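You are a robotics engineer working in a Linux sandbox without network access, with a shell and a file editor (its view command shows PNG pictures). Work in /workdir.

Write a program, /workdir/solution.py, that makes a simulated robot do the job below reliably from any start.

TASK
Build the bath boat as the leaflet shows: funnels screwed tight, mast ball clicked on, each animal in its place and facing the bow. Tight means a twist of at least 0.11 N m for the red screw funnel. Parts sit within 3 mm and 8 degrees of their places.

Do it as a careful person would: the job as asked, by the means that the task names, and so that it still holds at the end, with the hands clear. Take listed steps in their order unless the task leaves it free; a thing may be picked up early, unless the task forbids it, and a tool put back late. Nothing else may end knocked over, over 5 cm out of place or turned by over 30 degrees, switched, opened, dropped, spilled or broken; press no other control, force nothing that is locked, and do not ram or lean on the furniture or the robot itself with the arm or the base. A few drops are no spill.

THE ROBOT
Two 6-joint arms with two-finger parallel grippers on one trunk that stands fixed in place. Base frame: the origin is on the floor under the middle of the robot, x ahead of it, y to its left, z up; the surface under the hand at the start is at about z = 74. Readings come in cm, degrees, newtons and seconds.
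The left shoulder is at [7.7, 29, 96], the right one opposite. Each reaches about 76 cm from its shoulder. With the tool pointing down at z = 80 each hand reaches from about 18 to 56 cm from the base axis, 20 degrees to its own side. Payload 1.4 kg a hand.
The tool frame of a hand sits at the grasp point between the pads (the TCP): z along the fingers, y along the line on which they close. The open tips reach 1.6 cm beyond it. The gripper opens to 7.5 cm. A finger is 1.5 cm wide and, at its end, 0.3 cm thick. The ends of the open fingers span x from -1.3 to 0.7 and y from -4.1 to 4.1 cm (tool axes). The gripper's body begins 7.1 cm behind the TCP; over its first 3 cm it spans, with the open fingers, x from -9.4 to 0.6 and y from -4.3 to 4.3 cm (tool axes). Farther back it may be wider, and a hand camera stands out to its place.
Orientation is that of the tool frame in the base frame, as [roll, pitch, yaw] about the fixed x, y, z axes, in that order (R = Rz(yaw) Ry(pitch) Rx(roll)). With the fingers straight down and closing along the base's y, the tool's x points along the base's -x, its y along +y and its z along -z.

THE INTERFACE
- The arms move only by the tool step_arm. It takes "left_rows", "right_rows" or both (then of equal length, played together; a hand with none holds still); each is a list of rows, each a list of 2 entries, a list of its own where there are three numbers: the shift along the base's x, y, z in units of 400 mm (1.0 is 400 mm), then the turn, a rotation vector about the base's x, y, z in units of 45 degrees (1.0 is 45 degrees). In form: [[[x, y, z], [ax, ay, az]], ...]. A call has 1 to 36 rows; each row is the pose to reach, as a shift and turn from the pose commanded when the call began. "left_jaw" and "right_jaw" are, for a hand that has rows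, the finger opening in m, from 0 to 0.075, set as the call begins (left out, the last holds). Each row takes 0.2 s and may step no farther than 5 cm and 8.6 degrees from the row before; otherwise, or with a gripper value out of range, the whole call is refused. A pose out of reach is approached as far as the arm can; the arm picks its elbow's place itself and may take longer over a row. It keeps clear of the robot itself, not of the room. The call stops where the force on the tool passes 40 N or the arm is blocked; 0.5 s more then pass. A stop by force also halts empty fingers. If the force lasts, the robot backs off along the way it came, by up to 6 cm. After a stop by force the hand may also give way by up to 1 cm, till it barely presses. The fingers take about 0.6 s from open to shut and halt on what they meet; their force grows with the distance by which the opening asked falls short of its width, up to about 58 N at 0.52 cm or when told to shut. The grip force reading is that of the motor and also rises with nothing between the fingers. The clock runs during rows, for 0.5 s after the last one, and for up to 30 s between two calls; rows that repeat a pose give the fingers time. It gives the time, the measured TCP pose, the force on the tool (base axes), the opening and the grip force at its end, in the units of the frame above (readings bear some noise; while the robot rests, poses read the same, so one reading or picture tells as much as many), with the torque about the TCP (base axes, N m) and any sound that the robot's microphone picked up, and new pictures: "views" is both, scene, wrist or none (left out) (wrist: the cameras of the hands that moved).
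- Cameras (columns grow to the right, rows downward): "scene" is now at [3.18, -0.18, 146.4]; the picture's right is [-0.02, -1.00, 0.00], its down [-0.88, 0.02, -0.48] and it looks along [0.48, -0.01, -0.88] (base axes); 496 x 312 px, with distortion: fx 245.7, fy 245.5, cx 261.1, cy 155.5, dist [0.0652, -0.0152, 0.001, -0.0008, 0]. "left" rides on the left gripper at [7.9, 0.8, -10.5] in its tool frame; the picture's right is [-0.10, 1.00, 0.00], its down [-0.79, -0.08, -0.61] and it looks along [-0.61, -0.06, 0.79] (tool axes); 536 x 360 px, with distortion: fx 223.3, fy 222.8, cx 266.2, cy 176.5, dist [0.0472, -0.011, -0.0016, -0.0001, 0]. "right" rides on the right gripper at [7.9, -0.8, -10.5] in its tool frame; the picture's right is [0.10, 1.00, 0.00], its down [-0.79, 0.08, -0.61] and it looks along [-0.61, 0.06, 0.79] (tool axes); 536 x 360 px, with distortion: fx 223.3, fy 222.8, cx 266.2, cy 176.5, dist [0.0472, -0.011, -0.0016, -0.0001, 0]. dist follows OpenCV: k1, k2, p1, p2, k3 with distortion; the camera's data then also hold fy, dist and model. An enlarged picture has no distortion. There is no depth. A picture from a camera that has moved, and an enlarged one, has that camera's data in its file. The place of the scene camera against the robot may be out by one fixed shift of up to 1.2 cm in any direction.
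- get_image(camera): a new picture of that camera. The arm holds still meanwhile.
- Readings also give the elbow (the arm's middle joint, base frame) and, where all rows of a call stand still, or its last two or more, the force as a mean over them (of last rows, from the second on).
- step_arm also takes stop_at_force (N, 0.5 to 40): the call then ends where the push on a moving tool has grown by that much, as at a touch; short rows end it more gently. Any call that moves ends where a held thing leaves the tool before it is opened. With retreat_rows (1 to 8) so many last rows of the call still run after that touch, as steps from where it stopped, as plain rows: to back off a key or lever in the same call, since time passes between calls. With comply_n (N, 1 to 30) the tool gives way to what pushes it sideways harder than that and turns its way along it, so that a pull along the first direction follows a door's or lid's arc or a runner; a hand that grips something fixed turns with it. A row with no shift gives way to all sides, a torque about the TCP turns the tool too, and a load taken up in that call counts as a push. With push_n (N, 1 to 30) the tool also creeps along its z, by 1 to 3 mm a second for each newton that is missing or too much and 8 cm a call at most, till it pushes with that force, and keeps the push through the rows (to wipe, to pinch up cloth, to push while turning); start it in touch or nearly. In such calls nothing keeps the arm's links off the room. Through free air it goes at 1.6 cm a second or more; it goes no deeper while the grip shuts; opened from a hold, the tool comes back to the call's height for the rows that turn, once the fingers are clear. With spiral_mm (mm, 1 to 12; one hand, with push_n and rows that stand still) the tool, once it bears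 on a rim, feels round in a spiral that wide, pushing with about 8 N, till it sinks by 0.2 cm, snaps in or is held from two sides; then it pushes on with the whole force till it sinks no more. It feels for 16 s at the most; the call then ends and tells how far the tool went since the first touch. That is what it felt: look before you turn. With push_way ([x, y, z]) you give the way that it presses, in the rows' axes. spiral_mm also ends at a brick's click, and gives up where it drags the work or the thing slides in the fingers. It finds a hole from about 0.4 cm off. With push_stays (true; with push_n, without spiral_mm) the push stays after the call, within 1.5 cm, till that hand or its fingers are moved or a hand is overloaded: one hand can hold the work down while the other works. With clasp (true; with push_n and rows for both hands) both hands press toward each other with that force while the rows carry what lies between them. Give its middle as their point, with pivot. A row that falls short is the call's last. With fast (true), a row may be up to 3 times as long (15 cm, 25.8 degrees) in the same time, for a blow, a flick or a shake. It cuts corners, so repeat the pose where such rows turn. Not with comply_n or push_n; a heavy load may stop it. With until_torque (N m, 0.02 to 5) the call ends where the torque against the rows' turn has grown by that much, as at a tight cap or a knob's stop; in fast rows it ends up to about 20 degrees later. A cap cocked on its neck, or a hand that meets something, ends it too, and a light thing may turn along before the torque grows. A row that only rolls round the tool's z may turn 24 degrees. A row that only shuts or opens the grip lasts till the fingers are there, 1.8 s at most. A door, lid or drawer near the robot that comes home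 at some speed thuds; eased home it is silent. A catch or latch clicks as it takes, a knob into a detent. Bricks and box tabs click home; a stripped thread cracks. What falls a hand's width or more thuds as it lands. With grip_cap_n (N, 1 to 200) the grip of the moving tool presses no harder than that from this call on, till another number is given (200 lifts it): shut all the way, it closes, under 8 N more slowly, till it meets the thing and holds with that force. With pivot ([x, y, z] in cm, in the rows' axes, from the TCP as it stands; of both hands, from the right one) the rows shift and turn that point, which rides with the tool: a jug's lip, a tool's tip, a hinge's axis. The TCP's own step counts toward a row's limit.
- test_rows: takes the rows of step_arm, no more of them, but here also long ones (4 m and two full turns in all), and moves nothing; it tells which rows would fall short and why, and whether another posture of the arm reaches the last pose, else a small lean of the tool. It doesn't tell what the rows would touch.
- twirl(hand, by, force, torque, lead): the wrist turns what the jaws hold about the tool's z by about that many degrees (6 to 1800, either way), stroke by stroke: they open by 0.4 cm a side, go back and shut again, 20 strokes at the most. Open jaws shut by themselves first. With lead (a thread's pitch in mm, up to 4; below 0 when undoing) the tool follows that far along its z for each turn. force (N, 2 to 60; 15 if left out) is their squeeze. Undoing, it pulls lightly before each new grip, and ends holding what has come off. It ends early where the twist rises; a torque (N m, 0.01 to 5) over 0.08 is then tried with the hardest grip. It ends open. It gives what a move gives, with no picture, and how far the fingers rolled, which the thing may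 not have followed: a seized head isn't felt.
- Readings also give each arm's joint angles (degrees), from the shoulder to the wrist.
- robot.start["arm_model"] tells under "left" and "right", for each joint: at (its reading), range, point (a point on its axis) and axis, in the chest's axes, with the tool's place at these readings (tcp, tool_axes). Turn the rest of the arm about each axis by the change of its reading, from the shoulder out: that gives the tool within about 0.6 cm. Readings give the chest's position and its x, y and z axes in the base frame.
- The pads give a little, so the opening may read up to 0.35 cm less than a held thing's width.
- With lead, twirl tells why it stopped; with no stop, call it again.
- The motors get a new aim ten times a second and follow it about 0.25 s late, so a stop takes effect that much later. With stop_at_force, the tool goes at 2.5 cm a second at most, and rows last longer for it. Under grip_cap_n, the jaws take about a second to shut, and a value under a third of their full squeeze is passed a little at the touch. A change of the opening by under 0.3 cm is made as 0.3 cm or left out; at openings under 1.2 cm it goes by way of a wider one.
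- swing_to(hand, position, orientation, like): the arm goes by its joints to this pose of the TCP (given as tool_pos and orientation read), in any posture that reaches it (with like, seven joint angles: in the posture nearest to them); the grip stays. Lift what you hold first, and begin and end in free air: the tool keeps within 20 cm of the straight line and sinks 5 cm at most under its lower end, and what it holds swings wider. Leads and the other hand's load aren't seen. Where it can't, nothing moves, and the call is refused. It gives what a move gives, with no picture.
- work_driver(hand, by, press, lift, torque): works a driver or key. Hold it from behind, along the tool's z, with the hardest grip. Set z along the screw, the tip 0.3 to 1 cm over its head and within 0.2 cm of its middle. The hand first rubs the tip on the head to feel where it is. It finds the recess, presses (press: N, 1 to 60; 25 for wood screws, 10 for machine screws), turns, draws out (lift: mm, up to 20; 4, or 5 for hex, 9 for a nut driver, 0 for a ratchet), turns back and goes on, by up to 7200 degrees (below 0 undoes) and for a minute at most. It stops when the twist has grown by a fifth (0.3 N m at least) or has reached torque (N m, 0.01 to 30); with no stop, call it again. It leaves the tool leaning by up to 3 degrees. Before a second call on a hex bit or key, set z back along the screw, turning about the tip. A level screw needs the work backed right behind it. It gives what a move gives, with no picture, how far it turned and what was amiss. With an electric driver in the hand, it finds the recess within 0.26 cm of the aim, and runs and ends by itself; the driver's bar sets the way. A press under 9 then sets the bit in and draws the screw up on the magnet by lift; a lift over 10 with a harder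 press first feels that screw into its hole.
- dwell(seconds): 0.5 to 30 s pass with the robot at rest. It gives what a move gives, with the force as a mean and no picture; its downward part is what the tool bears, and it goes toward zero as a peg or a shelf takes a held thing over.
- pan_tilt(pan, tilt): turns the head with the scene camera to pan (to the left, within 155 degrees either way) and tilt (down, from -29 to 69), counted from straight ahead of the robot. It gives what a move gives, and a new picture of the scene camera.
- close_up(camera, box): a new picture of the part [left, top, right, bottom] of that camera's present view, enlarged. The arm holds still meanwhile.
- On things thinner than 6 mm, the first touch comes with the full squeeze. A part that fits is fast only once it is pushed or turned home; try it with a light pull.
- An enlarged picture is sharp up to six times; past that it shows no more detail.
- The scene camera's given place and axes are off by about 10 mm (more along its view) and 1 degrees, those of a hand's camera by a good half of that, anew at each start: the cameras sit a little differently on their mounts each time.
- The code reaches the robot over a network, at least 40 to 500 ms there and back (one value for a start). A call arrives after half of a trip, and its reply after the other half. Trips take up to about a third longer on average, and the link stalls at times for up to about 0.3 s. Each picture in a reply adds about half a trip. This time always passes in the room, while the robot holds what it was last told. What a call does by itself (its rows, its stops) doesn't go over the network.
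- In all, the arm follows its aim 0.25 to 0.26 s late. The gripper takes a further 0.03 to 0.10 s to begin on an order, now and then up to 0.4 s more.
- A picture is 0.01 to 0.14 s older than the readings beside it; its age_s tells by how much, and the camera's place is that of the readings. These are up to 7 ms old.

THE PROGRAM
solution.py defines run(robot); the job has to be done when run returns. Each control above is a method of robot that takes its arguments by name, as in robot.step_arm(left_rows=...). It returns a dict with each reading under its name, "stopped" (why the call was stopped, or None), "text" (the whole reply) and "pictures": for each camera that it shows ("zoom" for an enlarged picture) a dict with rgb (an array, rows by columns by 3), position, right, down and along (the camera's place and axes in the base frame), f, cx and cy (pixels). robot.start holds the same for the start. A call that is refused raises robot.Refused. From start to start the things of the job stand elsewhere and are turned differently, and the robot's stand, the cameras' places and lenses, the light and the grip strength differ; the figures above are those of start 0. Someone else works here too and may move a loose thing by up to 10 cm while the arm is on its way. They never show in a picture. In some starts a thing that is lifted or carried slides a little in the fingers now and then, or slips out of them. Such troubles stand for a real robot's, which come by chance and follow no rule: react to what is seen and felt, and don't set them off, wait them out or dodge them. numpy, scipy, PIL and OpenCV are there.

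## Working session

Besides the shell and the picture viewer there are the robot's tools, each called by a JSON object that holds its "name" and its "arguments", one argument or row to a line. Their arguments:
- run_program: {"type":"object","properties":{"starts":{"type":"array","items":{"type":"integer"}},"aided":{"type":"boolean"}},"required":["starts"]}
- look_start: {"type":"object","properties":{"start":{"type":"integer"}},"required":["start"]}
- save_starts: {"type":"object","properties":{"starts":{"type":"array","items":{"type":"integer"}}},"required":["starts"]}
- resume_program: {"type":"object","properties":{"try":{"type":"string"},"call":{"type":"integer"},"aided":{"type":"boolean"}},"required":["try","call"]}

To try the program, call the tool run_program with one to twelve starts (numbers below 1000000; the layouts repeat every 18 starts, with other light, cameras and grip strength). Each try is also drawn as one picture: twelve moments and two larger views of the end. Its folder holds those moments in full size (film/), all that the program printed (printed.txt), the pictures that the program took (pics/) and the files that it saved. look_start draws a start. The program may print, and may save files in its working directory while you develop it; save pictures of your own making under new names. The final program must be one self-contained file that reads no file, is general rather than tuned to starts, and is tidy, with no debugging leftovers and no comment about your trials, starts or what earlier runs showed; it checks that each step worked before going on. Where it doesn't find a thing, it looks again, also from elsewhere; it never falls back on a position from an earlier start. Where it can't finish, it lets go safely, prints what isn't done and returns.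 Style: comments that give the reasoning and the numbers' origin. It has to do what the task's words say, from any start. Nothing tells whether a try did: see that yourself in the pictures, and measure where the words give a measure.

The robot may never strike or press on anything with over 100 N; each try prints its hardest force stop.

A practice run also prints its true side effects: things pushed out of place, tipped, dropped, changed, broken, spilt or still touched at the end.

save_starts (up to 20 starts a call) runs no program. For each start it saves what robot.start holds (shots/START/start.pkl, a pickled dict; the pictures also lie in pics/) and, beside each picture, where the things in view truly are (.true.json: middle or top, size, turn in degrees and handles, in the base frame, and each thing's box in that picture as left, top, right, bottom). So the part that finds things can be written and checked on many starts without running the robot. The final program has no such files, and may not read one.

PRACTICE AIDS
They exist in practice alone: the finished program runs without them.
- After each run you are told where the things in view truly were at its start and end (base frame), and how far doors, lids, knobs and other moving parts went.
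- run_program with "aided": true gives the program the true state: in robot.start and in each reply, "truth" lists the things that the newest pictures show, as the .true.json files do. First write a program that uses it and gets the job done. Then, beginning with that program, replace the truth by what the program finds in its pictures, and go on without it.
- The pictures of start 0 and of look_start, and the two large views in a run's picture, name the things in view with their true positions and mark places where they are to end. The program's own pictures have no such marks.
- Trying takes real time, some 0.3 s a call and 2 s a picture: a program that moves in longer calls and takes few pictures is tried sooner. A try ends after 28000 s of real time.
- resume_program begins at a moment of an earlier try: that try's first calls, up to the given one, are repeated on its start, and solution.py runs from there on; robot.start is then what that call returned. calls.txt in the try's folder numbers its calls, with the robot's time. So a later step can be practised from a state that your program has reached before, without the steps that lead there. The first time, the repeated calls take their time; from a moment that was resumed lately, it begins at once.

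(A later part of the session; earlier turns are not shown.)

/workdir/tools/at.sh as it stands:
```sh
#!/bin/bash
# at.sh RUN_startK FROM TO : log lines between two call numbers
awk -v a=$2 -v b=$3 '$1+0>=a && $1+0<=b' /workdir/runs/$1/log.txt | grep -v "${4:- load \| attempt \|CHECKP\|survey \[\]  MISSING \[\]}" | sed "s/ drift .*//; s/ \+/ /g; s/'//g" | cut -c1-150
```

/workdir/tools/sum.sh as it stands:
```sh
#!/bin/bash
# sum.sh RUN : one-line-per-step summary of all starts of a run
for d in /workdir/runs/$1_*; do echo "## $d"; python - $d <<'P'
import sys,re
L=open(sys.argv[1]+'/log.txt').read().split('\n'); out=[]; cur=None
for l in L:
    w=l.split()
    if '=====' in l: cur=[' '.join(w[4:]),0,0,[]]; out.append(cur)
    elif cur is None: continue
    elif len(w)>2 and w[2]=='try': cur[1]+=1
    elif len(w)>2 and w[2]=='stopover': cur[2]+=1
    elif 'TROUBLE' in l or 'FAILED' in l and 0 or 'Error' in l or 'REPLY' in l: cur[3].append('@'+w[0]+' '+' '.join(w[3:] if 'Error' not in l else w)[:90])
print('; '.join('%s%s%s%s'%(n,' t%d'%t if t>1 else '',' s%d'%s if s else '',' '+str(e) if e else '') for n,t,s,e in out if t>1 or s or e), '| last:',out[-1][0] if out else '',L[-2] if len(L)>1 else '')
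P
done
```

{"name": "run_program", "arguments": {
  "starts": [93,94,95,96,98,99,100,101,102,103,104,105]
}}

```text
start 93: the program ran to its end; ended at 2540 s after 1577 calls; force stops 0; side effects: none; picture: runs/040_start93/film.png
truly, at the start (base frame, cm): blue boat hull middle [60.9, -5.7, 80.1], turned -82.0 degrees; steel ballast bar middle [65.2, 35.8, 74.8], turned 32.0 degrees; red paddle wheel middle [64.0, 25.9, 76.1], turned -119.0 degrees; cream boat deck middle [43.2, -6.0, 75.4], turned -83.0 degrees; white boat cabin middle [54.8, 41.0, 76.0], turned -131.0 degrees; green cabin roof middle [52.1, 20.6, 74.5], turned 102.0 degrees; brown boat mast middle [51.6, -41.7, 80.3], turned -116.0 degrees; striped lifebuoy middle [47.1, -24.8, 74.6], turned -173.0 degrees; striped lifebuoy middle [71.0, -46.4, 74.6], turned -52.0 degrees; yellow pennant middle [39.1, -43.1, 75.5], turned 54.0 degrees; giraffe body middle [54.0, -36.4, 77.4], turned -10.0 degrees; giraffe head middle [73.5, -33.0, 75.8], turned 20.0 degrees; lion body middle [63.3, -31.3, 76.3], turned -92.0 degrees; lion head middle [55.0, -30.3, 75.8], turned -4.0 degrees; fox body middle [40.6, -29.8, 76.3], turned -96.0 degrees; fox head middle [49.3, -30.0, 75.7], turned 175.0 degrees
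truly, at the end (base frame, cm): blue boat hull middle [40.4, 0.5, 80.1], turned -95.0 degrees; red paddle wheel middle [41.7, 15.0, 77.3], turned 85.0 degrees; cream boat deck middle [40.3, -1.7, 79.9], turned -95.0 degrees; white boat cabin middle [40.9, 5.8, 81.9], turned 85.0 degrees; green cabin roof middle [41.0, 5.7, 84.4], turned 85.0 degrees; brown boat mast middle [39.8, -6.5, 85.2], turned -61.0 degrees; striped lifebuoy middle [39.7, -6.4, 81.1], turned 79.0 degrees; striped lifebuoy middle [39.7, -6.4, 82.3], turned -155.0 degrees; yellow pennant middle [39.8, -5.1, 88.9], turned -91.0 degrees; giraffe body middle [39.4, -11.3, 82.3], turned -5.0 degrees; giraffe head middle [39.4, -11.7, 86.7], turned -94.0 degrees; lion body middle [37.5, -1.5, 81.2], turned -94.0 degrees; lion head middle [37.5, -1.6, 84.5], turned -94.0 degrees; fox body middle [43.0, -2.0, 81.2], turned -95.0 degrees; fox head middle [42.9, -2.5, 84.4], turned -95.0 degrees; red screw funnel middle [41.1, 8.4, 86.7], turned -163.0 degrees
BUILT

start 94: the program ran to its end; ended at 2788 s after 1348 calls; force stops 0; side effects: none; picture: runs/040_start94/film.png
truly, at the start (base frame, cm): blue boat hull middle [64.1, 3.7, 80.1], turned -180.0 degrees; steel ballast bar middle [68.1, 32.7, 74.8], turned 60.0 degrees; red paddle wheel middle [33.9, 26.0, 76.1], turned -10.0 degrees; cream boat deck middle [38.8, 5.0, 75.4], turned -90.0 degrees; white boat cabin middle [60.1, 24.2, 76.0], turned -25.0 degrees; green cabin roof middle [49.4, 39.8, 74.5], turned -65.0 degrees; brown boat mast middle [37.2, -20.9, 80.3], turned -104.0 degrees; striped lifebuoy middle [35.7, -35.4, 74.6], turned -80.0 degrees; striped lifebuoy middle [52.6, -31.2, 74.6], turned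 -163.0 degrees; yellow pennant middle [61.3, -40.1, 75.5], turned 52.0 degrees; giraffe body middle [49.8, -10.4, 77.4], turned -150.0 degrees; giraffe head middle [44.0, -22.4, 75.8], turned -167.0 degrees; lion body middle [50.2, -43.5, 76.3], turned -132.0 degrees; lion head middle [45.4, -15.8, 75.8], turned -169.0 degrees; fox body middle [62.4, -9.2, 76.3], turned -78.0 degrees; fox head middle [61.4, -16.6, 75.7], turned -100.0 degrees
truly, at the end (base frame, cm): blue boat hull middle [34.7, 0.1, 80.1], turned -98.0 degrees; red paddle wheel middle [36.8, 14.4, 77.3], turned -98.0 degrees; cream boat deck middle [34.4, -2.1, 79.9], turned -98.0 degrees; white boat cabin middle [35.4, 5.4, 81.9], turned -98.0 degrees; green cabin roof middle [35.4, 5.3, 84.4], turned -98.0 degrees; brown boat mast middle [33.7, -6.9, 85.2], turned -79.0 degrees; striped lifebuoy middle [33.6, -7.0, 82.3], turned -127.0 degrees; yellow pennant middle [33.9, -5.6, 88.9], turned -99.0 degrees; giraffe body middle [33.1, -11.8, 82.3], turned 172.0 degrees; giraffe head middle [33.0, -12.2, 86.7], turned -97.0 degrees; lion body middle [31.6, -1.9, 81.2], turned -8.0 degrees; lion head middle [31.6, -2.0, 84.5], turned -98.0 degrees; fox body middle [37.2, -2.6, 81.2], turned -98.0 degrees; fox head middle [37.1, -3.1, 84.4], turned -98.0 degrees; red screw funnel middle [35.8, 8.0, 86.7], turned 134.0 degrees; red screw funnel middle [35.1, 2.6, 86.7], turned 123.0 degrees
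BUILT

start 95: the program ran to its end; ended at 2777 s after 1454 calls; force stops 0; side effects: none; picture: runs/040_start95/film.png
truly, at the start (base frame, cm): blue boat hull middle [52.9, 5.1, 80.1], turned -91.0 degrees; steel ballast bar middle [35.3, 24.9, 74.8], turned 69.0 degrees; red paddle wheel middle [36.4, 34.7, 76.1], turned -117.0 degrees; cream boat deck middle [38.0, 5.0, 75.4], turned -87.0 degrees; white boat cabin middle [64.3, 19.5, 76.0], turned 102.0 degrees; green cabin roof middle [57.2, 32.1, 74.5], turned 80.0 degrees; brown boat mast middle [32.5, -23.5, 80.3], turned -77.0 degrees; striped lifebuoy middle [59.0, -29.3, 74.6], turned -159.0 degrees; striped lifebuoy middle [56.8, -18.2, 74.6], turned 106.0 degrees; yellow pennant middle [39.6, -36.6, 75.5], turned 158.0 degrees; giraffe body middle [66.6, 2.9, 77.4], turned 78.0 degrees; giraffe head middle [63.8, -19.8, 75.8], turned -74.0 degrees; lion body middle [48.5, -31.5, 76.3], turned -162.0 degrees; lion head middle [70.1, -3.8, 75.8], turned 159.0 degrees; fox body middle [37.5, -12.9, 76.3], turned -115.0 degrees; fox head middle [39.2, -18.8, 75.7], turned 162.0 degrees
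truly, at the end (base frame, cm): blue boat hull middle [34.8, 6.9, 80.1], turned -91.0 degrees; red paddle wheel middle [35.1, 21.5, 77.3], turned 89.0 degrees; cream boat deck middle [34.8, 4.6, 79.9], turned -90.0 degrees; white boat cabin middle [34.9, 12.1, 81.9], turned 89.0 degrees; green cabin roof middle [34.9, 12.1, 84.4], turned 89.0 degrees; brown boat mast middle [34.8, -0.1, 85.2], turned -47.0 degrees; striped lifebuoy middle [34.8, -0.1, 82.3], turned 21.0 degrees; yellow pennant middle [34.9, 1.3, 88.9], turned -91.0 degrees; giraffe body middle [34.8, -5.1, 82.3], turned 0.0 degrees; giraffe head middle [34.8, -5.5, 86.7], turned -90.0 degrees; lion body middle [32.1, 4.6, 81.2], turned 0.0 degrees; lion head middle [32.1, 4.5, 84.5], turned -89.0 degrees; fox body middle [37.7, 4.5, 81.2], turned -90.0 degrees; fox head middle [37.7, 3.9, 84.4], turned -91.0 degrees; red screw funnel middle [34.9, 14.8, 86.7], turned -73.0 degrees; red screw funnel middle [34.8, 9.4, 86.7], turned -105.0 degrees
BUILT

start 96: the program ran to its end; ended at 2433 s after 1488 calls; force stops 0; side effects: none; picture: runs/040_start96/film.png
truly, at the start (base frame, cm): blue boat hull middle [68.9, -3.7, 80.1], turned 5.0 degrees; steel ballast bar middle [45.8, 17.7, 74.8], turned 117.0 degrees; red paddle wheel middle [34.8, 21.2, 76.1], turned -168.0 degrees; cream boat deck middle [37.6, -1.2, 75.4], turned -87.0 degrees; white boat cabin middle [49.4, 32.9, 76.0], turned 6.0 degrees; green cabin roof middle [61.6, 25.9, 74.5], turned 60.0 degrees; brown boat mast middle [54.8, -41.4, 80.3], turned -116.0 degrees; striped lifebuoy middle [68.4, -39.7, 74.6], turned 166.0 degrees; striped lifebuoy middle [43.0, -26.0, 74.6], turned 90.0 degrees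; yellow pennant middle [43.8, -33.3, 75.5], turned 24.0 degrees; giraffe body middle [50.0, -52.6, 77.4], turned -162.0 degrees; giraffe head middle [36.3, -28.2, 75.8], turned 119.0 degrees; lion body middle [56.4, -27.6, 76.3], turned 6.0 degrees; lion head middle [56.9, -48.6, 75.8], turned -34.0 degrees; fox body middle [76.3, -27.2, 76.3], turned -169.0 degrees; fox head middle [67.7, -23.6, 75.7], turned -79.0 degrees
truly, at the end (base frame, cm): blue boat hull middle [34.7, -2.0, 80.1], turned -96.0 degrees; red paddle wheel middle [36.5, 12.4, 77.3], turned 83.0 degrees; cream boat deck middle [34.5, -4.2, 79.9], turned -97.0 degrees; white boat cabin middle [35.4, 3.2, 81.9], turned -97.0 degrees; green cabin roof middle [35.4, 3.2, 84.4], turned -97.0 degrees; brown boat mast middle [33.9, -8.9, 85.2], turned -82.0 degrees; striped lifebuoy middle [34.0, -8.8, 82.3], turned -144.0 degrees; striped lifebuoy middle [33.9, -8.9, 81.1], turned 54.0 degrees; yellow pennant middle [34.1, -7.6, 88.9], turned -98.0 degrees; giraffe body middle [33.4, -13.8, 82.3], turned 83.0 degrees; giraffe head middle [33.4, -14.3, 86.7], turned -97.0 degrees; lion body middle [31.7, -4.0, 81.2], turned 174.0 degrees; lion head middle [31.7, -4.1, 84.5], turned -96.0 degrees; fox body middle [37.3, -4.6, 81.2], turned 173.0 degrees; fox head middle [37.3, -5.1, 84.4], turned -94.0 degrees; red screw funnel middle [35.0, 0.6, 86.7], turned 131.0 degrees
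BUILT

start 98: the program ran to its end; ended at 2163 s after 1344 calls; force stops 0; side effects: none; picture: runs/040_start98/film.png
truly, at the start (base frame, cm): blue boat hull middle [64.3, 2.7, 80.1], turned -2.0 degrees; steel ballast bar middle [54.9, 38.0, 74.8], turned 69.0 degrees; red paddle wheel middle [27.6, 27.8, 76.1], turned 56.0 degrees; cream boat deck middle [32.5, 2.8, 75.4], turned -89.0 degrees; white boat cabin middle [38.8, 43.5, 76.0], turned 27.0 degrees; green cabin roof middle [52.9, 21.6, 74.5], turned -142.0 degrees; brown boat mast middle [37.1, -33.2, 80.3], turned -99.0 degrees; striped lifebuoy middle [32.8, -17.0, 74.6], turned -100.0 degrees; striped lifebuoy middle [31.0, -25.2, 74.6], turned 163.0 degrees; yellow pennant middle [47.4, -30.4, 75.5], turned 130.0 degrees; giraffe body middle [56.1, -8.3, 77.4], turned -39.0 degrees; giraffe head middle [45.0, -18.0, 75.8], turned -173.0 degrees; lion body middle [62.6, -37.0, 76.3], turned 119.0 degrees; lion head middle [55.3, -33.8, 75.8], turned 11.0 degrees; fox body middle [53.3, -15.6, 76.3], turned 30.0 degrees; fox head middle [38.2, -43.1, 75.7], turned -171.0 degrees
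truly, at the end (base frame, cm): blue boat hull middle [33.8, 2.3, 80.1], turned -91.0 degrees; red paddle wheel middle [34.0, 16.8, 77.3], turned -91.0 degrees; cream boat deck middle [33.9, 0.1, 79.9], turned -90.0 degrees; white boat cabin middle [33.9, 7.5, 81.9], turned -91.0 degrees; green cabin roof middle [34.0, 7.6, 84.4], turned 89.0 degrees; brown boat mast middle [33.9, -4.7, 85.2], turned -54.0 degrees; striped lifebuoy middle [33.8, -4.6, 82.3], turned -95.0 degrees; striped lifebuoy middle [33.9, -4.6, 81.1], turned 87.0 degrees; yellow pennant middle [33.9, -3.4, 88.9], turned -90.0 degrees; giraffe body middle [33.9, -9.6, 82.3], turned -180.0 degrees; giraffe head middle [33.9, -10.0, 86.7], turned -89.0 degrees; lion body middle [31.1, -0.1, 81.2], turned 0.0 degrees; lion head middle [31.2, -0.2, 84.5], turned -90.0 degrees; fox body middle [36.7, -0.1, 81.2], turned 90.0 degrees; fox head middle [36.8, -0.6, 84.4], turned -88.0 degrees; red screw funnel middle [33.9, 4.8, 86.7], turned -176.0 degrees
BUILT

start 99: the program ran to its end; ended at 2451 s after 1486 calls; force stops 0; side effects: none; picture: runs/040_start99/film.png
truly, at the start (base frame, cm): blue boat hull middle [53.8, -16.2, 80.1], turned -90.0 degrees; steel ballast bar middle [34.9, 6.5, 74.8], turned -162.0 degrees; red paddle wheel middle [49.4, 8.1, 76.1], turned 105.0 degrees; cream boat deck middle [37.0, -14.8, 75.4], turned -88.0 degrees; white boat cabin middle [45.6, 25.2, 76.0], turned -104.0 degrees; green cabin roof middle [36.3, 18.3, 74.5], turned 97.0 degrees; brown boat mast middle [42.2, -52.1, 80.3], turned -76.0 degrees; striped lifebuoy middle [60.2, -61.1, 74.6], turned -62.0 degrees; striped lifebuoy middle [47.8, -43.6, 74.6], turned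 -2.0 degrees; yellow pennant middle [59.0, -39.7, 75.5], turned 80.0 degrees; giraffe body middle [40.9, -35.2, 77.4], turned -103.0 degrees; giraffe head middle [67.7, -9.1, 75.8], turned 48.0 degrees; lion body middle [47.8, -51.2, 76.3], turned 176.0 degrees; lion head middle [66.3, -24.5, 75.8], turned 80.0 degrees; fox body middle [45.1, -60.0, 76.3], turned 24.0 degrees; red screw funnel middle [68.4, 1.9, 75.8], turned 155.0 degrees
truly, at the end (base frame, cm): blue boat hull middle [33.9, -13.5, 80.1], turned -90.0 degrees; red paddle wheel middle [33.8, 1.0, 77.3], turned 90.0 degrees; cream boat deck middle [33.8, -15.8, 79.9], turned -90.0 degrees; white boat cabin middle [33.8, -8.2, 81.9], turned 90.0 degrees; green cabin roof middle [33.9, -8.2, 84.4], turned 89.0 degrees; brown boat mast middle [33.8, -20.6, 85.2], turned -29.0 degrees; striped lifebuoy middle [33.6, -20.6, 82.3], turned -157.0 degrees; striped lifebuoy middle [33.6, -20.5, 81.1], turned -106.0 degrees; yellow pennant middle [33.8, -19.2, 88.9], turned -90.0 degrees; giraffe body middle [33.8, -25.5, 82.3], turned 180.0 degrees; giraffe head middle [33.8, -25.9, 86.7], turned -90.0 degrees; lion body middle [31.0, -15.9, 81.2], turned 0.0 degrees; lion head middle [31.1, -16.0, 84.5], turned -89.0 degrees; fox body middle [36.6, -15.9, 81.2], turned 180.0 degrees; fox head middle [36.6, -16.5, 84.4], turned -91.0 degrees; red screw funnel middle [33.9, -5.5, 86.7], turned -144.0 degrees
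BUILT

start 100: the program ran to its end; ended at 2653 s after 1307 calls; force stops 0; side effects: none; picture: runs/040_start100/film.png
truly, at the start (base frame, cm): blue boat hull middle [64.3, -9.7, 80.1], turned 21.0 degrees; steel ballast bar middle [59.3, 29.6, 74.8], turned -169.0 degrees; red paddle wheel middle [41.4, 30.6, 76.1], turned 85.0 degrees; cream boat deck middle [32.9, -0.5, 75.4], turned -85.0 degrees; white boat cabin middle [48.5, 7.7, 76.0], turned -159.0 degrees; green cabin roof middle [51.3, 19.4, 74.5], turned -1.0 degrees; brown boat mast middle [41.7, -45.7, 80.3], turned -127.0 degrees; striped lifebuoy middle [34.7, -21.9, 74.6], turned 31.0 degrees; striped lifebuoy middle [34.7, -43.6, 74.6], turned -17.0 degrees; yellow pennant middle [67.3, -36.6, 75.5], turned 90.0 degrees; giraffe body middle [41.1, -27.1, 77.4], turned 123.0 degrees; giraffe head middle [26.1, -25.1, 75.8], turned 17.0 degrees; lion body middle [56.0, -30.8, 76.3], turned 77.0 degrees; lion head middle [41.3, -21.3, 75.8], turned 66.0 degrees; fox body middle [48.8, -27.6, 76.3], turned -75.0 degrees; fox head middle [55.5, -38.0, 75.7], turned -138.0 degrees
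truly, at the end (base frame, cm): blue boat hull middle [34.9, -1.1, 80.1], turned -101.0 degrees; red paddle wheel middle [37.5, 13.2, 77.3], turned -101.0 degrees; cream boat deck middle [34.6, -3.3, 79.9], turned -101.0 degrees; white boat cabin middle [36.0, 4.0, 81.9], turned 79.0 degrees; green cabin roof middle [36.0, 4.1, 84.4], turned -101.0 degrees; brown boat mast middle [33.6, -8.0, 85.2], turned -75.0 degrees; striped lifebuoy middle [33.5, -8.0, 82.3], turned 68.0 degrees; yellow pennant middle [33.9, -6.7, 88.9], turned -101.0 degrees; giraffe body middle [32.7, -12.8, 82.3], turned 79.0 degrees; giraffe head middle [32.7, -13.2, 86.7], turned -100.0 degrees; lion body middle [31.8, -2.9, 81.2], turned -11.0 degrees; lion head middle [31.8, -3.1, 84.5], turned -101.0 degrees; fox body middle [37.2, -3.9, 81.2], turned 169.0 degrees; fox head middle [37.1, -4.4, 84.4], turned -98.0 degrees; red screw funnel middle [36.4, 6.7, 86.7], turned 53.0 degrees; red screw funnel middle [35.4, 1.4, 86.7], turned 30.0 degrees
BUILT

start 101: the program ran to its end; ended at 2531 s after 1411 calls; force stops 0; side effects: none; picture: runs/040_start101/film.png
truly, at the start (base frame, cm): blue boat hull middle [66.9, -10.2, 80.1], turned -21.0 degrees; steel ballast bar middle [56.1, 7.7, 74.8], turned 67.0 degrees; red paddle wheel middle [33.9, 24.3, 76.1], turned 51.0 degrees; cream boat deck middle [41.4, -7.2, 75.4], turned -91.0 degrees; white boat cabin middle [52.4, 34.9, 76.0], turned -166.0 degrees; green cabin roof middle [47.4, 16.3, 74.5], turned -20.0 degrees; brown boat mast middle [51.0, -48.0, 80.3], turned -129.0 degrees; striped lifebuoy middle [40.9, -25.9, 74.6], turned -2.0 degrees; striped lifebuoy middle [40.4, -33.2, 74.6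], turned -24.0 degrees; yellow pennant middle [62.6, -45.8, 75.5], turned -37.0 degrees; giraffe body middle [57.9, -33.0, 77.4], turned -88.0 degrees; giraffe head middle [35.7, -51.1, 75.8], turned -49.0 degrees; lion body middle [37.4, -42.2, 76.3], turned -79.0 degrees; lion head middle [71.3, -26.7, 75.8], turned 98.0 degrees; fox body middle [50.8, -31.9, 76.3], turned -145.0 degrees; fox head middle [67.2, -33.6, 75.7], turned -57.0 degrees
truly, at the end (base frame, cm): blue boat hull middle [34.2, -7.6, 80.1], turned -90.0 degrees; red paddle wheel middle [34.4, 6.9, 77.3], turned -90.0 degrees; cream boat deck middle [34.2, -9.9, 79.9], turned -90.0 degrees; white boat cabin middle [34.2, -2.4, 81.9], turned 90.0 degrees; green cabin roof middle [34.2, -2.4, 84.4], turned -90.0 degrees; brown boat mast middle [34.2, -14.7, 85.2], turned -22.0 degrees; striped lifebuoy middle [34.3, -14.7, 82.3], turned -31.0 degrees; striped lifebuoy middle [34.2, -14.7, 81.1], turned -39.0 degrees; yellow pennant middle [34.3, -13.3, 88.9], turned -90.0 degrees; giraffe body middle [34.2, -19.5, 82.3], turned 0.0 degrees; giraffe head middle [34.2, -19.9, 86.7], turned -91.0 degrees; lion body middle [31.5, -10.0, 81.2], turned 180.0 degrees; lion head middle [31.5, -10.2, 84.5], turned -91.0 degrees; fox body middle [37.0, -9.9, 81.2], turned -90.0 degrees; fox head middle [37.1, -10.5, 84.4], turned -90.0 degrees; red screw funnel middle [34.2, 0.4, 86.7], turned 36.0 degrees
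BUILT

start 102: the program ran to its end; ended at 2633 s after 1515 calls; force stops 0; side effects: none; picture: runs/040_start102/film.png
truly, at the start (base frame, cm): blue boat hull middle [66.4, -3.4, 80.1], turned 16.0 degrees; steel ballast bar middle [51.3, 12.4, 74.8], turned -159.0 degrees; red paddle wheel middle [42.7, 24.7, 76.1], turned -79.0 degrees; cream boat deck middle [38.5, -1.6, 75.4], turned -92.0 degrees; white boat cabin middle [61.6, 20.0, 76.0], turned -9.0 degrees; green cabin roof middle [42.6, 38.8, 74.5], turned 8.0 degrees; brown boat mast middle [44.5, -33.3, 80.3], turned -71.0 degrees; striped lifebuoy middle [48.7, -21.7, 74.6], turned 142.0 degrees; striped lifebuoy middle [53.2, -34.4, 74.6], turned 96.0 degrees; yellow pennant middle [51.0, -41.4, 75.5], turned 52.0 degrees; giraffe body middle [37.8, -33.8, 77.4], turned -84.0 degrees; giraffe head middle [67.9, -36.2, 75.8], turned -56.0 degrees; lion body middle [39.4, -26.2, 76.3], turned -48.0 degrees; lion head middle [60.3, -39.9, 75.8], turned -57.0 degrees; fox body middle [51.5, -48.0, 76.3], turned -21.0 degrees; fox head middle [60.9, -19.7, 75.7], turned 70.0 degrees
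truly, at the end (base frame, cm): blue boat hull middle [35.8, 0.0, 80.1], turned -90.0 degrees; red paddle wheel middle [35.8, 14.5, 77.3], turned -90.0 degrees; cream boat deck middle [35.7, -2.2, 79.9], turned -90.0 degrees; white boat cabin middle [35.8, 5.2, 81.9], turned -90.0 degrees; green cabin roof middle [35.8, 5.2, 84.4], turned -90.0 degrees; striped lifebuoy middle [35.6, -7.0, 82.3], turned -24.0 degrees; yellow pennant middle [35.6, -5.6, 88.9], turned -88.0 degrees; giraffe body middle [35.7, -12.0, 82.3], turned -90.0 degrees; giraffe head middle [35.7, -12.3, 86.7], turned -90.0 degrees; lion body middle [32.9, -2.3, 81.2], turned -90.0 degrees; lion head middle [32.9, -2.5, 84.5], turned -91.0 degrees; fox body middle [38.5, -2.4, 81.2], turned 90.0 degrees; fox head middle [44.3, -37.8, 75.0], turned 63.0 degrees; red screw funnel middle [35.8, 7.9, 86.7], turned 147.0 degrees; red screw funnel middle [35.8, 2.5, 86.7], turned 55.0 degrees; red mast ball middle [35.7, -7.0, 91.3], turned -124.0 degrees
FAILED ['fox head'] the fox head is out of reach

start 103: the program ran to its end; ended at 2631 s after 1369 calls; force stops 0; side effects: none; picture: runs/040_start103/film.png
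truly, at the start (base frame, cm): blue boat hull middle [52.2, 3.7, 80.1], turned -87.0 degrees; steel ballast bar middle [37.3, 26.8, 74.8], turned -27.0 degrees; red paddle wheel middle [35.7, 35.7, 76.1], turned 179.0 degrees; cream boat deck middle [34.0, 4.5, 75.4], turned -100.0 degrees; white boat cabin middle [55.2, 31.2, 76.0], turned -94.0 degrees; green cabin roof middle [40.4, 53.4, 74.5], turned -163.0 degrees; brown boat mast middle [38.8, -34.1, 80.3], turned -91.0 degrees; striped lifebuoy middle [51.3, -20.5, 74.6], turned 78.0 degrees; striped lifebuoy middle [30.7, -23.1, 74.6], turned 178.0 degrees; yellow pennant middle [28.6, -38.9, 75.5], turned 5.0 degrees; giraffe body middle [30.0, -33.4, 77.4], turned 82.0 degrees; giraffe head middle [41.4, -17.7, 75.8], turned 11.0 degrees; lion body middle [71.3, -3.5, 76.3], turned -99.0 degrees; lion head middle [62.6, -28.4, 75.8], turned -5.0 degrees; fox body middle [40.6, -39.3, 76.3], turned 41.0 degrees; fox head middle [41.7, -27.9, 75.7], turned -128.0 degrees
truly, at the end (base frame, cm): blue boat hull middle [33.9, 0.0, 80.1], turned -89.0 degrees; red paddle wheel middle [33.8, 14.5, 77.3], turned 91.0 degrees; cream boat deck middle [34.0, -2.3, 79.9], turned -88.0 degrees; white boat cabin middle [33.8, 5.2, 81.9], turned 91.0 degrees; green cabin roof middle [33.9, 5.2, 84.4], turned 91.0 degrees; brown boat mast middle [34.1, -7.1, 85.2], turned -43.0 degrees; striped lifebuoy middle [34.0, -7.2, 82.3], turned 3.0 degrees; yellow pennant middle [34.1, -5.7, 88.9], turned -89.0 degrees; giraffe body middle [34.3, -12.0, 82.3], turned 1.0 degrees; giraffe head middle [34.4, -12.4, 86.7], turned -88.0 degrees; lion body middle [31.3, -2.5, 81.2], turned 92.0 degrees; lion head middle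 [31.3, -2.6, 84.5], turned -88.0 degrees; fox body middle [36.9, -2.3, 81.2], turned 2.0 degrees; fox head middle [36.9, -2.8, 84.4], turned -88.0 degrees; red screw funnel middle [33.9, 2.6, 86.7], turned 66.0 degrees; red screw funnel middle [33.8, 8.0, 86.7], turned 141.0 degrees
BUILT

start 104: the program ran to its end; ended at 2937 s after 1590 calls; force stops 0; side effects: none; picture: runs/040_start104/film.png
truly, at the start (base frame, cm): blue boat hull middle [58.7, 4.9, 80.1], turned -94.0 degrees; steel ballast bar middle [48.9, 37.7, 74.8], turned -88.0 degrees; red paddle wheel middle [40.1, 35.6, 76.1], turned 144.0 degrees; cream boat deck middle [42.8, 6.1, 75.4], turned -88.0 degrees; white boat cabin middle [68.8, 29.4, 76.0], turned -144.0 degrees; green cabin roof middle [40.2, 51.0, 74.5], turned 28.0 degrees; brown boat mast middle [38.8, -20.3, 80.3], turned -110.0 degrees; striped lifebuoy middle [31.8, -19.2, 74.6], turned 2.0 degrees; striped lifebuoy middle [54.1, -17.6, 74.6], turned 82.0 degrees; yellow pennant middle [36.4, -28.7, 75.5], turned 57.0 degrees; giraffe body middle [56.0, -42.3, 77.4], turned 51.0 degrees; giraffe head middle [56.8, -26.0, 75.8], turned 102.0 degrees; lion body middle [45.2, -18.4, 76.3], turned -163.0 degrees; lion head middle [34.1, -12.4, 75.8], turned 17.0 degrees; fox body middle [51.7, -34.6, 76.3], turned -98.0 degrees; fox head middle [61.7, -33.2, 75.7], turned -124.0 degrees
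truly, at the end (base frame, cm): blue boat hull middle [40.0, 2.6, 80.1], turned -87.0 degrees; red paddle wheel middle [39.3, 17.1, 77.3], turned 93.0 degrees; cream boat deck middle [40.0, 0.3, 79.9], turned -87.0 degrees; white boat cabin middle [39.7, 7.8, 81.9], turned 93.0 degrees; green cabin roof middle [39.6, 7.7, 84.4], turned -87.0 degrees; brown boat mast middle [40.3, -4.5, 85.2], turned -98.0 degrees; striped lifebuoy middle [40.3, -4.3, 82.3], turned -83.0 degrees; yellow pennant middle [40.3, -3.1, 88.9], turned -87.0 degrees; giraffe body middle [40.5, -9.5, 82.3], turned 93.0 degrees; giraffe head middle [40.5, -9.9, 86.7], turned -87.0 degrees; lion body middle [37.2, 0.0, 81.2], turned 93.0 degrees; lion head middle [37.2, -0.1, 84.5], turned -87.0 degrees; fox body middle [42.8, 0.3, 81.2], turned -177.0 degrees; fox head middle [42.9, -0.2, 84.4], turned -87.0 degrees; red screw funnel middle [39.8, 5.1, 86.7], turned 79.0 degrees; red screw funnel middle [39.5, 10.5, 86.7], turned 167.0 degrees
BUILT

start 105: the program ran to its end; ended at 2319 s after 1417 calls; force stops 0; side effects: none; picture: runs/040_start105/film.png
truly, at the start (base frame, cm): blue boat hull middle [53.8, 7.4, 80.1], turned -89.0 degrees; steel ballast bar middle [49.3, 47.1, 74.8], turned 123.0 degrees; red paddle wheel middle [36.1, 26.4, 76.1], turned 164.0 degrees; cream boat deck middle [38.6, 5.0, 75.4], turned -85.0 degrees; white boat cabin middle [64.5, 31.4, 76.0], turned 25.0 degrees; green cabin roof middle [49.3, 29.4, 74.5], turned -167.0 degrees; brown boat mast middle [40.0, -33.1, 80.3], turned -120.0 degrees; striped lifebuoy middle [69.7, 2.2, 74.6], turned 120.0 degrees; striped lifebuoy middle [43.6, -18.9, 74.6], turned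 41.0 degrees; yellow pennant middle [67.3, -26.3, 75.5], turned 134.0 degrees; giraffe body middle [46.6, -25.3, 77.4], turned 90.0 degrees; giraffe head middle [57.1, -30.4, 75.8], turned -52.0 degrees; lion body middle [33.0, -29.7, 76.3], turned 13.0 degrees; lion head middle [33.5, -13.8, 75.8], turned -142.0 degrees; fox body middle [64.8, -15.2, 76.3], turned -10.0 degrees; fox head middle [65.0, 16.2, 75.7], turned 61.0 degrees
truly, at the end (base frame, cm): blue boat hull middle [36.6, 5.4, 80.1], turned -100.0 degrees; red paddle wheel middle [39.0, 19.7, 77.3], turned 80.0 degrees; cream boat deck middle [36.2, 3.2, 79.9], turned -100.0 degrees; white boat cabin middle [37.5, 10.6, 81.9], turned -100.0 degrees; green cabin roof middle [37.5, 10.6, 84.4], turned 80.0 degrees; brown boat mast middle [35.4, -1.4, 85.2], turned -87.0 degrees; striped lifebuoy middle [35.4, -1.5, 82.3], turned -46.0 degrees; striped lifebuoy middle [35.5, -1.4, 81.1], turned -28.0 degrees; yellow pennant middle [35.6, -0.1, 88.9], turned -102.0 degrees; giraffe body middle [34.5, -6.3, 82.3], turned -10.0 degrees; giraffe head middle [34.5, -6.7, 86.7], turned -101.0 degrees; lion body middle [33.4, 3.6, 81.2], turned 170.0 degrees; lion head middle [33.4, 3.5, 84.5], turned -100.0 degrees; fox body middle [39.0, 2.6, 81.2], turned -100.0 degrees; fox head middle [38.9, 2.1, 84.4], turned -100.0 degrees; red screw funnel middle [38.0, 13.2, 86.7], turned 171.0 degrees
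BUILT
```

```bash
cd /workdir && tools/sum.sh 040 | cut -c1-900
```

```text
## /workdir/runs/040_start100
hull s1; ballast t3 s1; deck t2; pennant s1; ball ['@1021 heard: snap'] | last: end 1307 2653 end, real 2646 s
## /workdir/runs/040_start101
ballast t8; funnel t3; ball s1 ['@1034 heard: snap']; lion body s1; fox body t2; lion head s1; fox head s1 | last: end 1411 2531 end, real 2647 s
## /workdir/runs/040_start102
hull s1; ballast t2; funnel t2; ball ['@991 heard: snap']; giraffe head s1; lion head s1; fox head s5 ['@1283 the right arm stopped short (stopped in row 7 (right hand): the held thing left the tool; ', "@1322 the fox head isn't where it was put", "@1359 the fox head isn't where it was put", "@1401 the fox head isn't where it was put", "@1425 the fingers don't get round the fox head", '@1432 the fox head is out of reach', "@1461 the fox head isn't where it was put", "@1504 the fox head isn't where it was put", '@1514 the fox head is out of reach'] | last: fox head 1515 2633 end, real 2862 s
## /workdir/runs/040_start103
ballast t9; funnel ["@426 the funnel isn't where it was"]; mast ['@817 the boat has been moved']; ball ['@1033 heard: snap']; lion body s1; lion head s1 | last: end 1369 2631 end, real 2748 s
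## /workdir/runs/040_start104
ballast t2; cabin s1; ball t2 ['@998 heard: snap']; lion body s2 ["@1094 the fingers don't get round the lion body"]; fox body t2; lion head t12 s2 ["@1393 the lion head doesn't go down"]; fox head t4 s1; end ["@1552 the pennant doesn't point aft"] | last: end 1590 2937 end, real 3184 s
## /workdir/runs/040_start105
buoy s1 ['@887 the left arm stopped short (stopped in row 6 (left hand): the held thing left the tool; th']; ball ['@1016 heard: snap']; lion body t2; fox body t2 s1; lion head s1; fox head s1 | last: end 1417 2318 end, real 2490 s
## /workdir/runs/040_start93
ballast t6 s1; mast s2 ["@832 the fingers don't get round the mast", '@836 something has been moved']; buoy s1; ball t2 ['@1130 heard: snap']; lion body t3 ["@1230 the lion body doesn't go down"]; fox body t4; giraffe head s1; lion head s1; fox head t2; end ["@1539 the pennant doesn't point aft"] | last: end 1577 2540 end, real 2785 s
## /workdir/runs/040_start94
wheel ["@181 the wheel isn't where it was"]; ballast t2 s1; buoy ['@864 the fingers missed the buoy']; ball t3 ['@1002 heard: snap']; fox body s1; fox head t2 s1 | last: end 1348 2788 end, real 2719 s
## /workdir/runs/040_start95
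cabin s1 ['@319 something has been moved']; mast ['@820 the boat has been moved']; ball ['@1027 heard: snap']; giraffe body s1; lion body t4 s1; giraffe head s1; lion head s1; fox head t4 | last: end 1454 2777 end, real 2849 s
## /workdir/runs/040_start96
hull s1; ballast t6; funnel t2; ball t2 ['@1008 heard: snap']; lion body t3 s2; fox body s1; lion head s1; fox head t9 s1 | last: end 1488 2433 end, real 2726 s
## /workdir/runs/040_start98
ballast t6; ball ['@991 heard: snap']; lion body t2 s1; lion head s1 | last: end 1344 2162 end, real 2269 s
## /workdir/runs/040_start99
wheel ["@173 the wheel isn't where it was"]; ballast t2 ['@234 the right arm stopped short (stopped in row 7 (right hand): the held thing left the tool; ']; funnel s1; funnel s1; buoy s1; ball s1 ['@1100 heard: snap']; lion body s1; giraffe head s1; lion head s1; end ["@1448 the pennant doesn't point aft"] | last: end 1486 2451 end, real 2511 s
```

View /workdir/runs/040_start102/film.png

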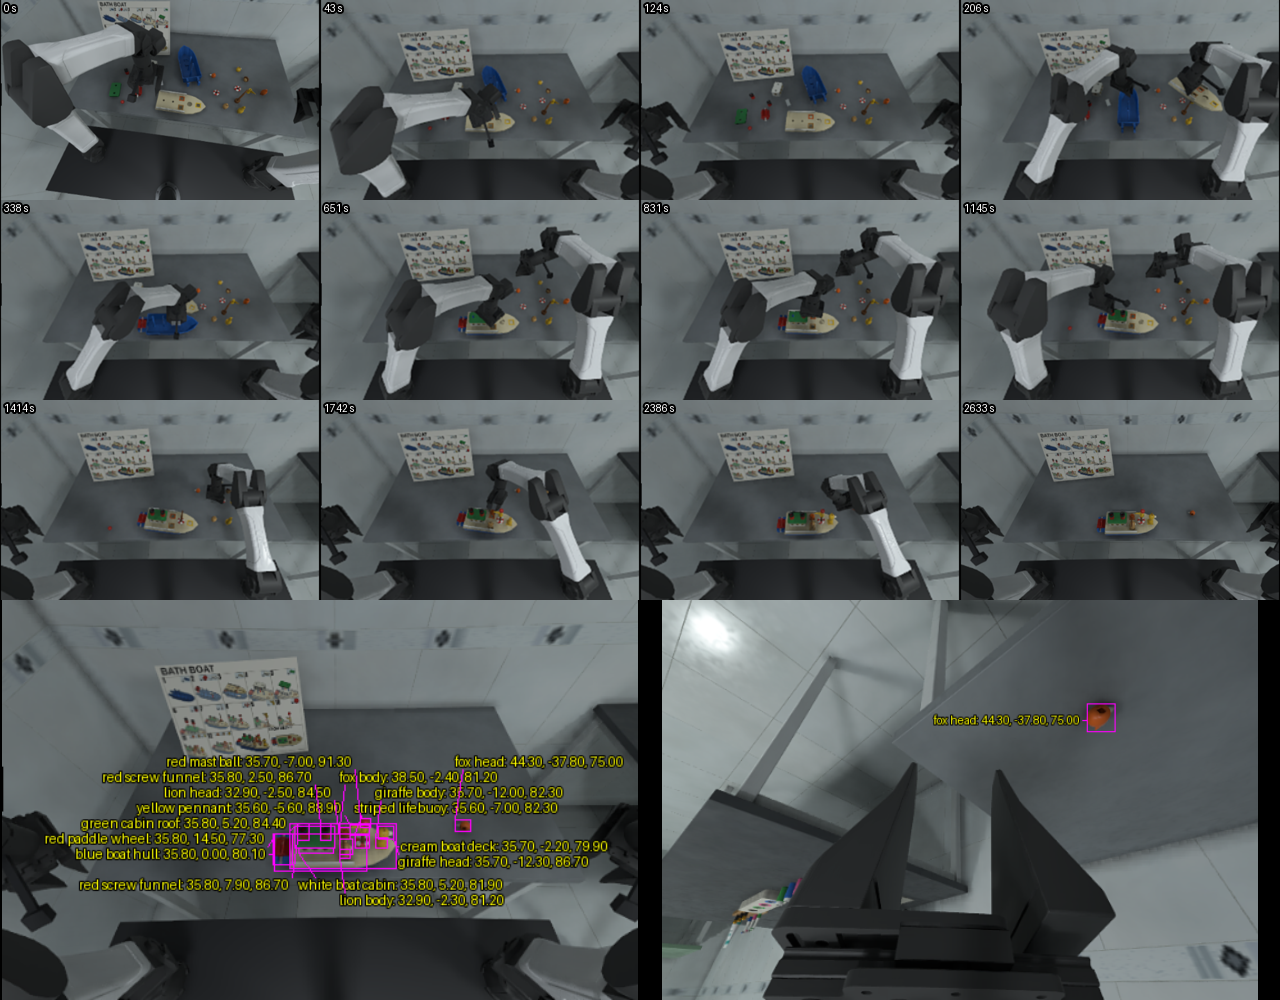

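```bash
cd /workdir && tools/at.sh 040_start102 1262 1516 | cut -c1-260 | head -150
```

```text
1267 2028 locate lion head [0.03 0.01 3.81] y0.1 l0.5 0.58 hull 0.19 [36.21 -1.95 74. ] y-90.0 l0.0
1267 2028 locate lion head [0.04 0.01 3.81] y0.2 l0.6 0.57 hull 0.26 [36.21 -1.95 74. ] y-90.0 l0.0
1267 2028 locate lion head [0.14 0.07 4.31] y-0.4 l4.2 0.41 hull 0.29 [36.21 -1.95 74. ] y-90.0 l0.0
1267 2028 confirm lion head [0.03 0.01 0.01] 0.53 0.08 0.58
1268 2033 ===== 19 fox head
1272 2044 refind fox head 0.89 [0.15 0.08 0. ] [-0. -0. -0.1] 0.00
1275 2051 come down fox head [-0.03 -0.02 0.13]
1276 2052 grip fox head right 9.94 tilt 22.00 miss [-0.05 -0.04 0.12] width 3.70 3.43 [ 21. 69. 40. 64. 22. -110.]
1283 2067 STOPPED stopped in row 7 (right hand): the held thing left the tool; the commanded pose is now the measured one
1283 2067 TROUBLE the right arm stopped short (stopped in row 7 (right hand): the held thing left the tool; the commanded pose is now the measured one
1289 2077 survey [] MISSING [fox head]
1289 2077 survey [] MISSING [fox head]
1290 2077 lost fox head [39.1 -2.11 84.86] y-90.0 l0.1 [array([39.47, -8.88, 79.9 ])]
1293 2086 inspect fox head [39.47 -8.88 79.9 ] 0.31 [38.96 -6.92 81.14] y58.0 l83.3
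1293 2086 observer left -5.05 [-16. 43. 38. 76. 44. 55.]
1299 2096 inspect2 fox head 0.38 [38.66 -7.06 81.19] y48.1 l89.0
1299 2096 inspect2 fox head 0.31 [39.25 -8.44 82.16] y-142.0 l148.5
1299 2096 inspect2 fox head 0.28 [38.73 -8.59 81.61] y-123.5 l114.1
1299 2096 inspect2 fox head 0.28 [40.56 -8.54 81.28] y52.2 l92.0
1299 2096 inspect2 fox head 0.37 [39.24 -9.03 81.05] y71.8 l81.1
1299 2096 inspect2 fox head 0.35 [40.68 -8.03 81.29] y-65.8 l94.9
1299 2096 inspect2 fox head 0.32 [39.58 -7.08 80.52] y-156.3 l53.9
1299 2096 inspect2 fox head 0.32 [40.7 -8.03 81.26] y7.4 l91.2
1299 2096 inspect2 fox head 0.30 [40.55 -7.74 80.71] y151.8 l62.7
1299 2096 inspect2 fox head 0.34 [38.57 -8.06 82.02] y150.5 l130.1
1299 2096 inspect2 fox head 0.70 [38.33 -7.95 81.57] y-124.2 l104.3
1305 2139 refind fox head 0.53 [-0.11 -0.04 -0.01] [-0.5 0.8 -1.2] 104.99
1308 2147 come down fox head [-0.02 -0.14 0.03]
1309 2149 grip fox head right 4.73 tilt 16.41 miss [-0.01 0.14 0.04] width 2.80 2.70 [ 25. 51. 57. 80. -12. 30.]
1312 2151 stopover fox head [ 37.27 -35.46 74.73] y-90.7 l48.0 inf 4.68
1314 2163 observer left inf None
1322 2171 confirm fox head [ 0.15 -0.12 0.01] 4.03 3.70 0.11
1322 2171 TROUBLE the fox head isnt where it was put
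1325 2175 survey [] MISSING [fox head]
1326 2175 survey [] fox head 0.12 MISSING [fox head]
1327 2175 lost fox head [ 38.93 -37.26 74. ] y-23.3 l0.0 [array([ 39. , -37.25, 74. ])]
1330 2180 inspect fox head [ 39. -37.25 74. ] 0.41 [ 38.06 -36.87 75.87] y86.5 l110.4
1330 2180 observer left -6.68 [-45. 69. 21. 43. 44. 30.]
1336 2190 inspect2 fox head 0.50 [ 38.03 -36.92 75.97] y82.1 l109.7
1336 2190 inspect2 fox head 0.32 [ 39.23 -36.38 74.75] y-142.6 l49.1
1336 2190 inspect2 fox head 0.37 [ 39.45 -37.73 76.58] y-85.4 l146.9
1336 2190 inspect2 fox head 0.38 [ 39.16 -37.96 76.34] y-32.6 l138.6
1336 2190 inspect2 fox head 0.45 [ 38.2 -36.63 75.98] y71.0 l111.7
1336 2190 inspect2 fox head 0.31 [ 38.7 -36.24 76.04] y120.7 l115.3
1336 2190 inspect2 fox head 0.42 [ 38.22 -36.64 76.11] y-169.2 l116.5
1336 2190 inspect2 fox head 0.34 [ 38.26 -37.51 76.08] y-162.5 l119.9
1336 2190 inspect2 fox head 0.44 [ 38.11 -37.02 76.2 ] y147.5 l121.9
1336 2190 inspect2 fox head 0.66 [ 38. -37.08 75.86] y-126.9 l104.2
1336 2190 inspect2 fox head 0.42 [ 38.11 -37.24 76.34] y145.6 l125.2
1342 2224 refind fox head 0.56 [-0.27 0.07 -0.05] [-1.7 -1.4 0.5] 102.69
1345 2233 come down fox head [-0.08 -0.02 0.04]
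1346 2235 grip fox head right 1.54 tilt 13.93 miss [-0.09 0.03 0.02] width 2.80 2.70 [-13. 50. 76. 68. -3. -8.]
1349 2237 stopover fox head [ 47.65 -29.13 74.73] y-120.7 l48.0 inf 5.19
1351 2248 observer left inf None
1359 2257 confirm fox head [ 0.1 -0.07 0.01] 0.82 0.74 0.10
1359 2257 TROUBLE the fox head isnt where it was put
1362 2261 survey [] MISSING [fox head]
1363 2261 survey [] fox head 0.21 MISSING [fox head]
1364 2261 lost fox head [ 48.36 -31.57 74. ] y-16.4 l0.0 [array([ 48.25, -31.5 , 74. ])]
1367 2267 inspect fox head [ 48.25 -31.5 74. ] 0.49 [ 47.44 -31.75 76.35] y13.3 l133.6
1367 2267 observer left -6.58 [-35. 59. 46. 28. 29. 22.]
1373 2277 inspect2 fox head 0.47 [ 47.5 -31.91 76.05] y20.7 l118.2
1373 2277 inspect2 fox head 0.39 [ 47.67 -32.28 75.9 ] y-51.9 l107.7
1373 2277 inspect2 fox head 0.38 [ 47.81 -31.98 76.44] y-38.1 l136.9
1373 2277 inspect2 fox head 0.43 [ 47.86 -30.63 76.18] y43.5 l123.0
1373 2277 inspect2 fox head 0.40 [ 48.87 -30.38 75.21] y-57.4 l76.9
1373 2277 inspect2 fox head 0.31 [ 47.3 -31.71 75.71] y-159.4 l96.2
1373 2277 inspect2 fox head 0.30 [ 47.34 -31.53 76.25] y-143.6 l119.5
1373 2277 inspect2 fox head 0.41 [ 47.67 -32.22 76.05] y-62.2 l116.4
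1373 2277 inspect2 fox head 0.37 [ 47.58 -32.19 75.93] y-83.5 l108.7
1373 2277 inspect2 fox head 0.51 [ 47.62 -30.63 75.83] y-167.4 l103.8
1373 2277 inspect2 fox head 0.50 [ 47.62 -30.64 75.83] y-167.2 l103.7
1378 2312 refind fox head 0.54 [-0.13 0.02 -0.04] [-2. 0.2 -0.8] 102.49
1381 2320 come down fox head [-0.09 -0.06 0.01]
1382 2322 grip fox head right 2.64 tilt 14.29 miss [-0.02 0.1 0.02] width 2.80 2.70 [-11. 58. 59. 68. -12. 36.]
1385 2323 stopover fox head [ 48.01 -30.97 74.73] y29.3 l48.0 inf 5.42
1387 2336 observer left -0.94 [-45. 57. 28. 51. 19. 16.]
1401 2353 confirm fox head [0.24 0.15 0.3 ] 6.95 -6.07 0.06
1401 2353 TROUBLE the fox head isnt where it was put
1405 2366 survey [] MISSING [fox head]
1406 2366 survey [] fox head -0.18 MISSING [fox head]
1407 2366 lost fox head [ 47.31 -28.88 74. ] y-39.2 l0.0 [array([ 47.5 , -28.75, 74. ])]
1410 2372 inspect fox head [ 47.5 -28.75 74. ] 0.61 [ 47.48 -29.95 75.56] y-4.1 l96.6
1414 2390 refind fox head 0.50 [-0.22 -0.07 0.12] [-2.3 1.3 -0. ] 98.95
1418 2397 refind fox head 0.48 [-0.03 0.02 -0.01] [ 0.4 -0.7 0.1] 98.53
1421 2405 come down fox head [-0.16 -0.04 -0.71]
1422 2407 come down fox head [-0.12 0.11 -0.78]
1423 2409 come down fox head [-0.05 -0.1 -0.72]
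1424 2411 come down fox head [-0.29 -0.05 -0.8 ]
1425 2414 come down fox head [-0.33 -0.09 -0.8 ]
1425 2414 TROUBLE the fingers dont get round the fox head
1432 2438 refind fox head 0.71 [-0.48 0.24 0.05 0.11 2.48 -0.49] 103.51
1432 2438 TROUBLE the fox head is out of reach
1438 2469 refind fox head 0.75 [-0.02 -0.08 0.01] [ 0.4 1. -0.4] 103.15
1443 2480 refind fox head 0.63 [ 0.01 0.14 -0.01] [ 0.2 -0.6 -0.1] 102.93
1446 2486 come down fox head [-0.01 -0.01 -0.07]
1447 2488 grip fox head right 6.95 tilt 25.27 miss [-0. -0.02 -0.07] width 2.80 2.70 [ 1. 63. 47. 93. 11. 99.]
1450 2490 stopover fox head [ 53.01 -35.03 74.73] y-29.3 l48.0 inf 5.40
1453 2505 observer left inf None
1461 2512 confirm fox head [0.06 0.02 0.03] 2.60 2.31 0.08
1461 2512 TROUBLE the fox head isnt where it was put
1464 2518 survey [] MISSING [fox head]
1465 2518 survey [] fox head 0.12 MISSING [fox head]
1466 2518 lost fox head [ 52.57 -37.67 74. ] y-40.6 l0.0 [array([ 52.75, -38. , 74. ])]
1469 2526 inspect fox head [ 52.75 -38. 74. ] 0.55 [ 52.95 -36.52 75.12] y-20.1 l78.0
1469 2526 observer left -6.28 [-42. 56. 44. 34. 36. 27.]
1475 2535 inspect2 fox head 0.59 [ 52.82 -36.49 75.34] y-11.8 l83.5
1475 2535 inspect2 fox head 0.41 [ 52.13 -38.33 76.28] y-127.2 l129.7
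1475 2535 inspect2 fox head 0.41 [ 53.09 -37.96 76.52] y-10.5 l149.7
1475 2535 inspect2 fox head 0.41 [ 52.33 -38.19 76.59] y-46.1 l147.5
1475 2535 inspect2 fox head 0.42 [ 52.02 -37.76 76.62] y-126.3 l148.0
1475 2535 inspect2 fox head 0.44 [ 52.34 -38.45 76.2 ] y-122.7 l129.5
1475 2535 inspect2 fox head 0.86 [ 52.63 -36.47 75.83] y4.1 l104.1
1475 2535 inspect2 fox head 0.43 [ 53.1 -37.55 76.45] y7.9 l156.6
1475 2535 inspect2 fox head 0.41 [ 52.4 -38.49 76.19] y-132.6 l128.4
1475 2535 inspect2 fox head 0.44 [ 53.1 -37.53 76.49] y8.3 l155.9
1475 2535 inspect2 fox head 0.71 [ 52.63 -36.51 75.82] y110.5 l104.2
1481 2568 refind fox head 0.68 [ 0.02 -0.03 0. ] [-1. 0.9 -0.7] 103.05
1484 2574 come down fox head [-0.13 0.03 -0.13]
1485 2576 grip fox head right 2.07 tilt 24.93 miss [ 0.01 0.17 -0.07] width 2.80 2.70 [-21. 46. 86. 31. -17. 76.]
1488 2578 stopover fox head [ 42.21 -35.57 74.73] y30.7 l48.0 inf 4.03
1490 2587 observer left -5.40 [-42. 58. 45. 34. 42. 32.]
1504 2604 confirm fox head [ 0.01 -0.36 0.32] 2.52 -2.30 0.09
1504 2604 TROUBLE the fox head isnt where it was put
1508 2614 survey [] MISSING [fox head]
1509 2614 survey [(fox head, array([ 44.5, -37.6]))] fox head 0.42 MISSING []
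1514 2624 refind fox head 0.69 [-0.77 0.67 1.72 1.78 0.52 1. ] 99.89
1514 2624 TROUBLE the fox head is out of reach
1514 2624 FAILED the fox head is out of reach
1515 2633 end, real 2862 s
```

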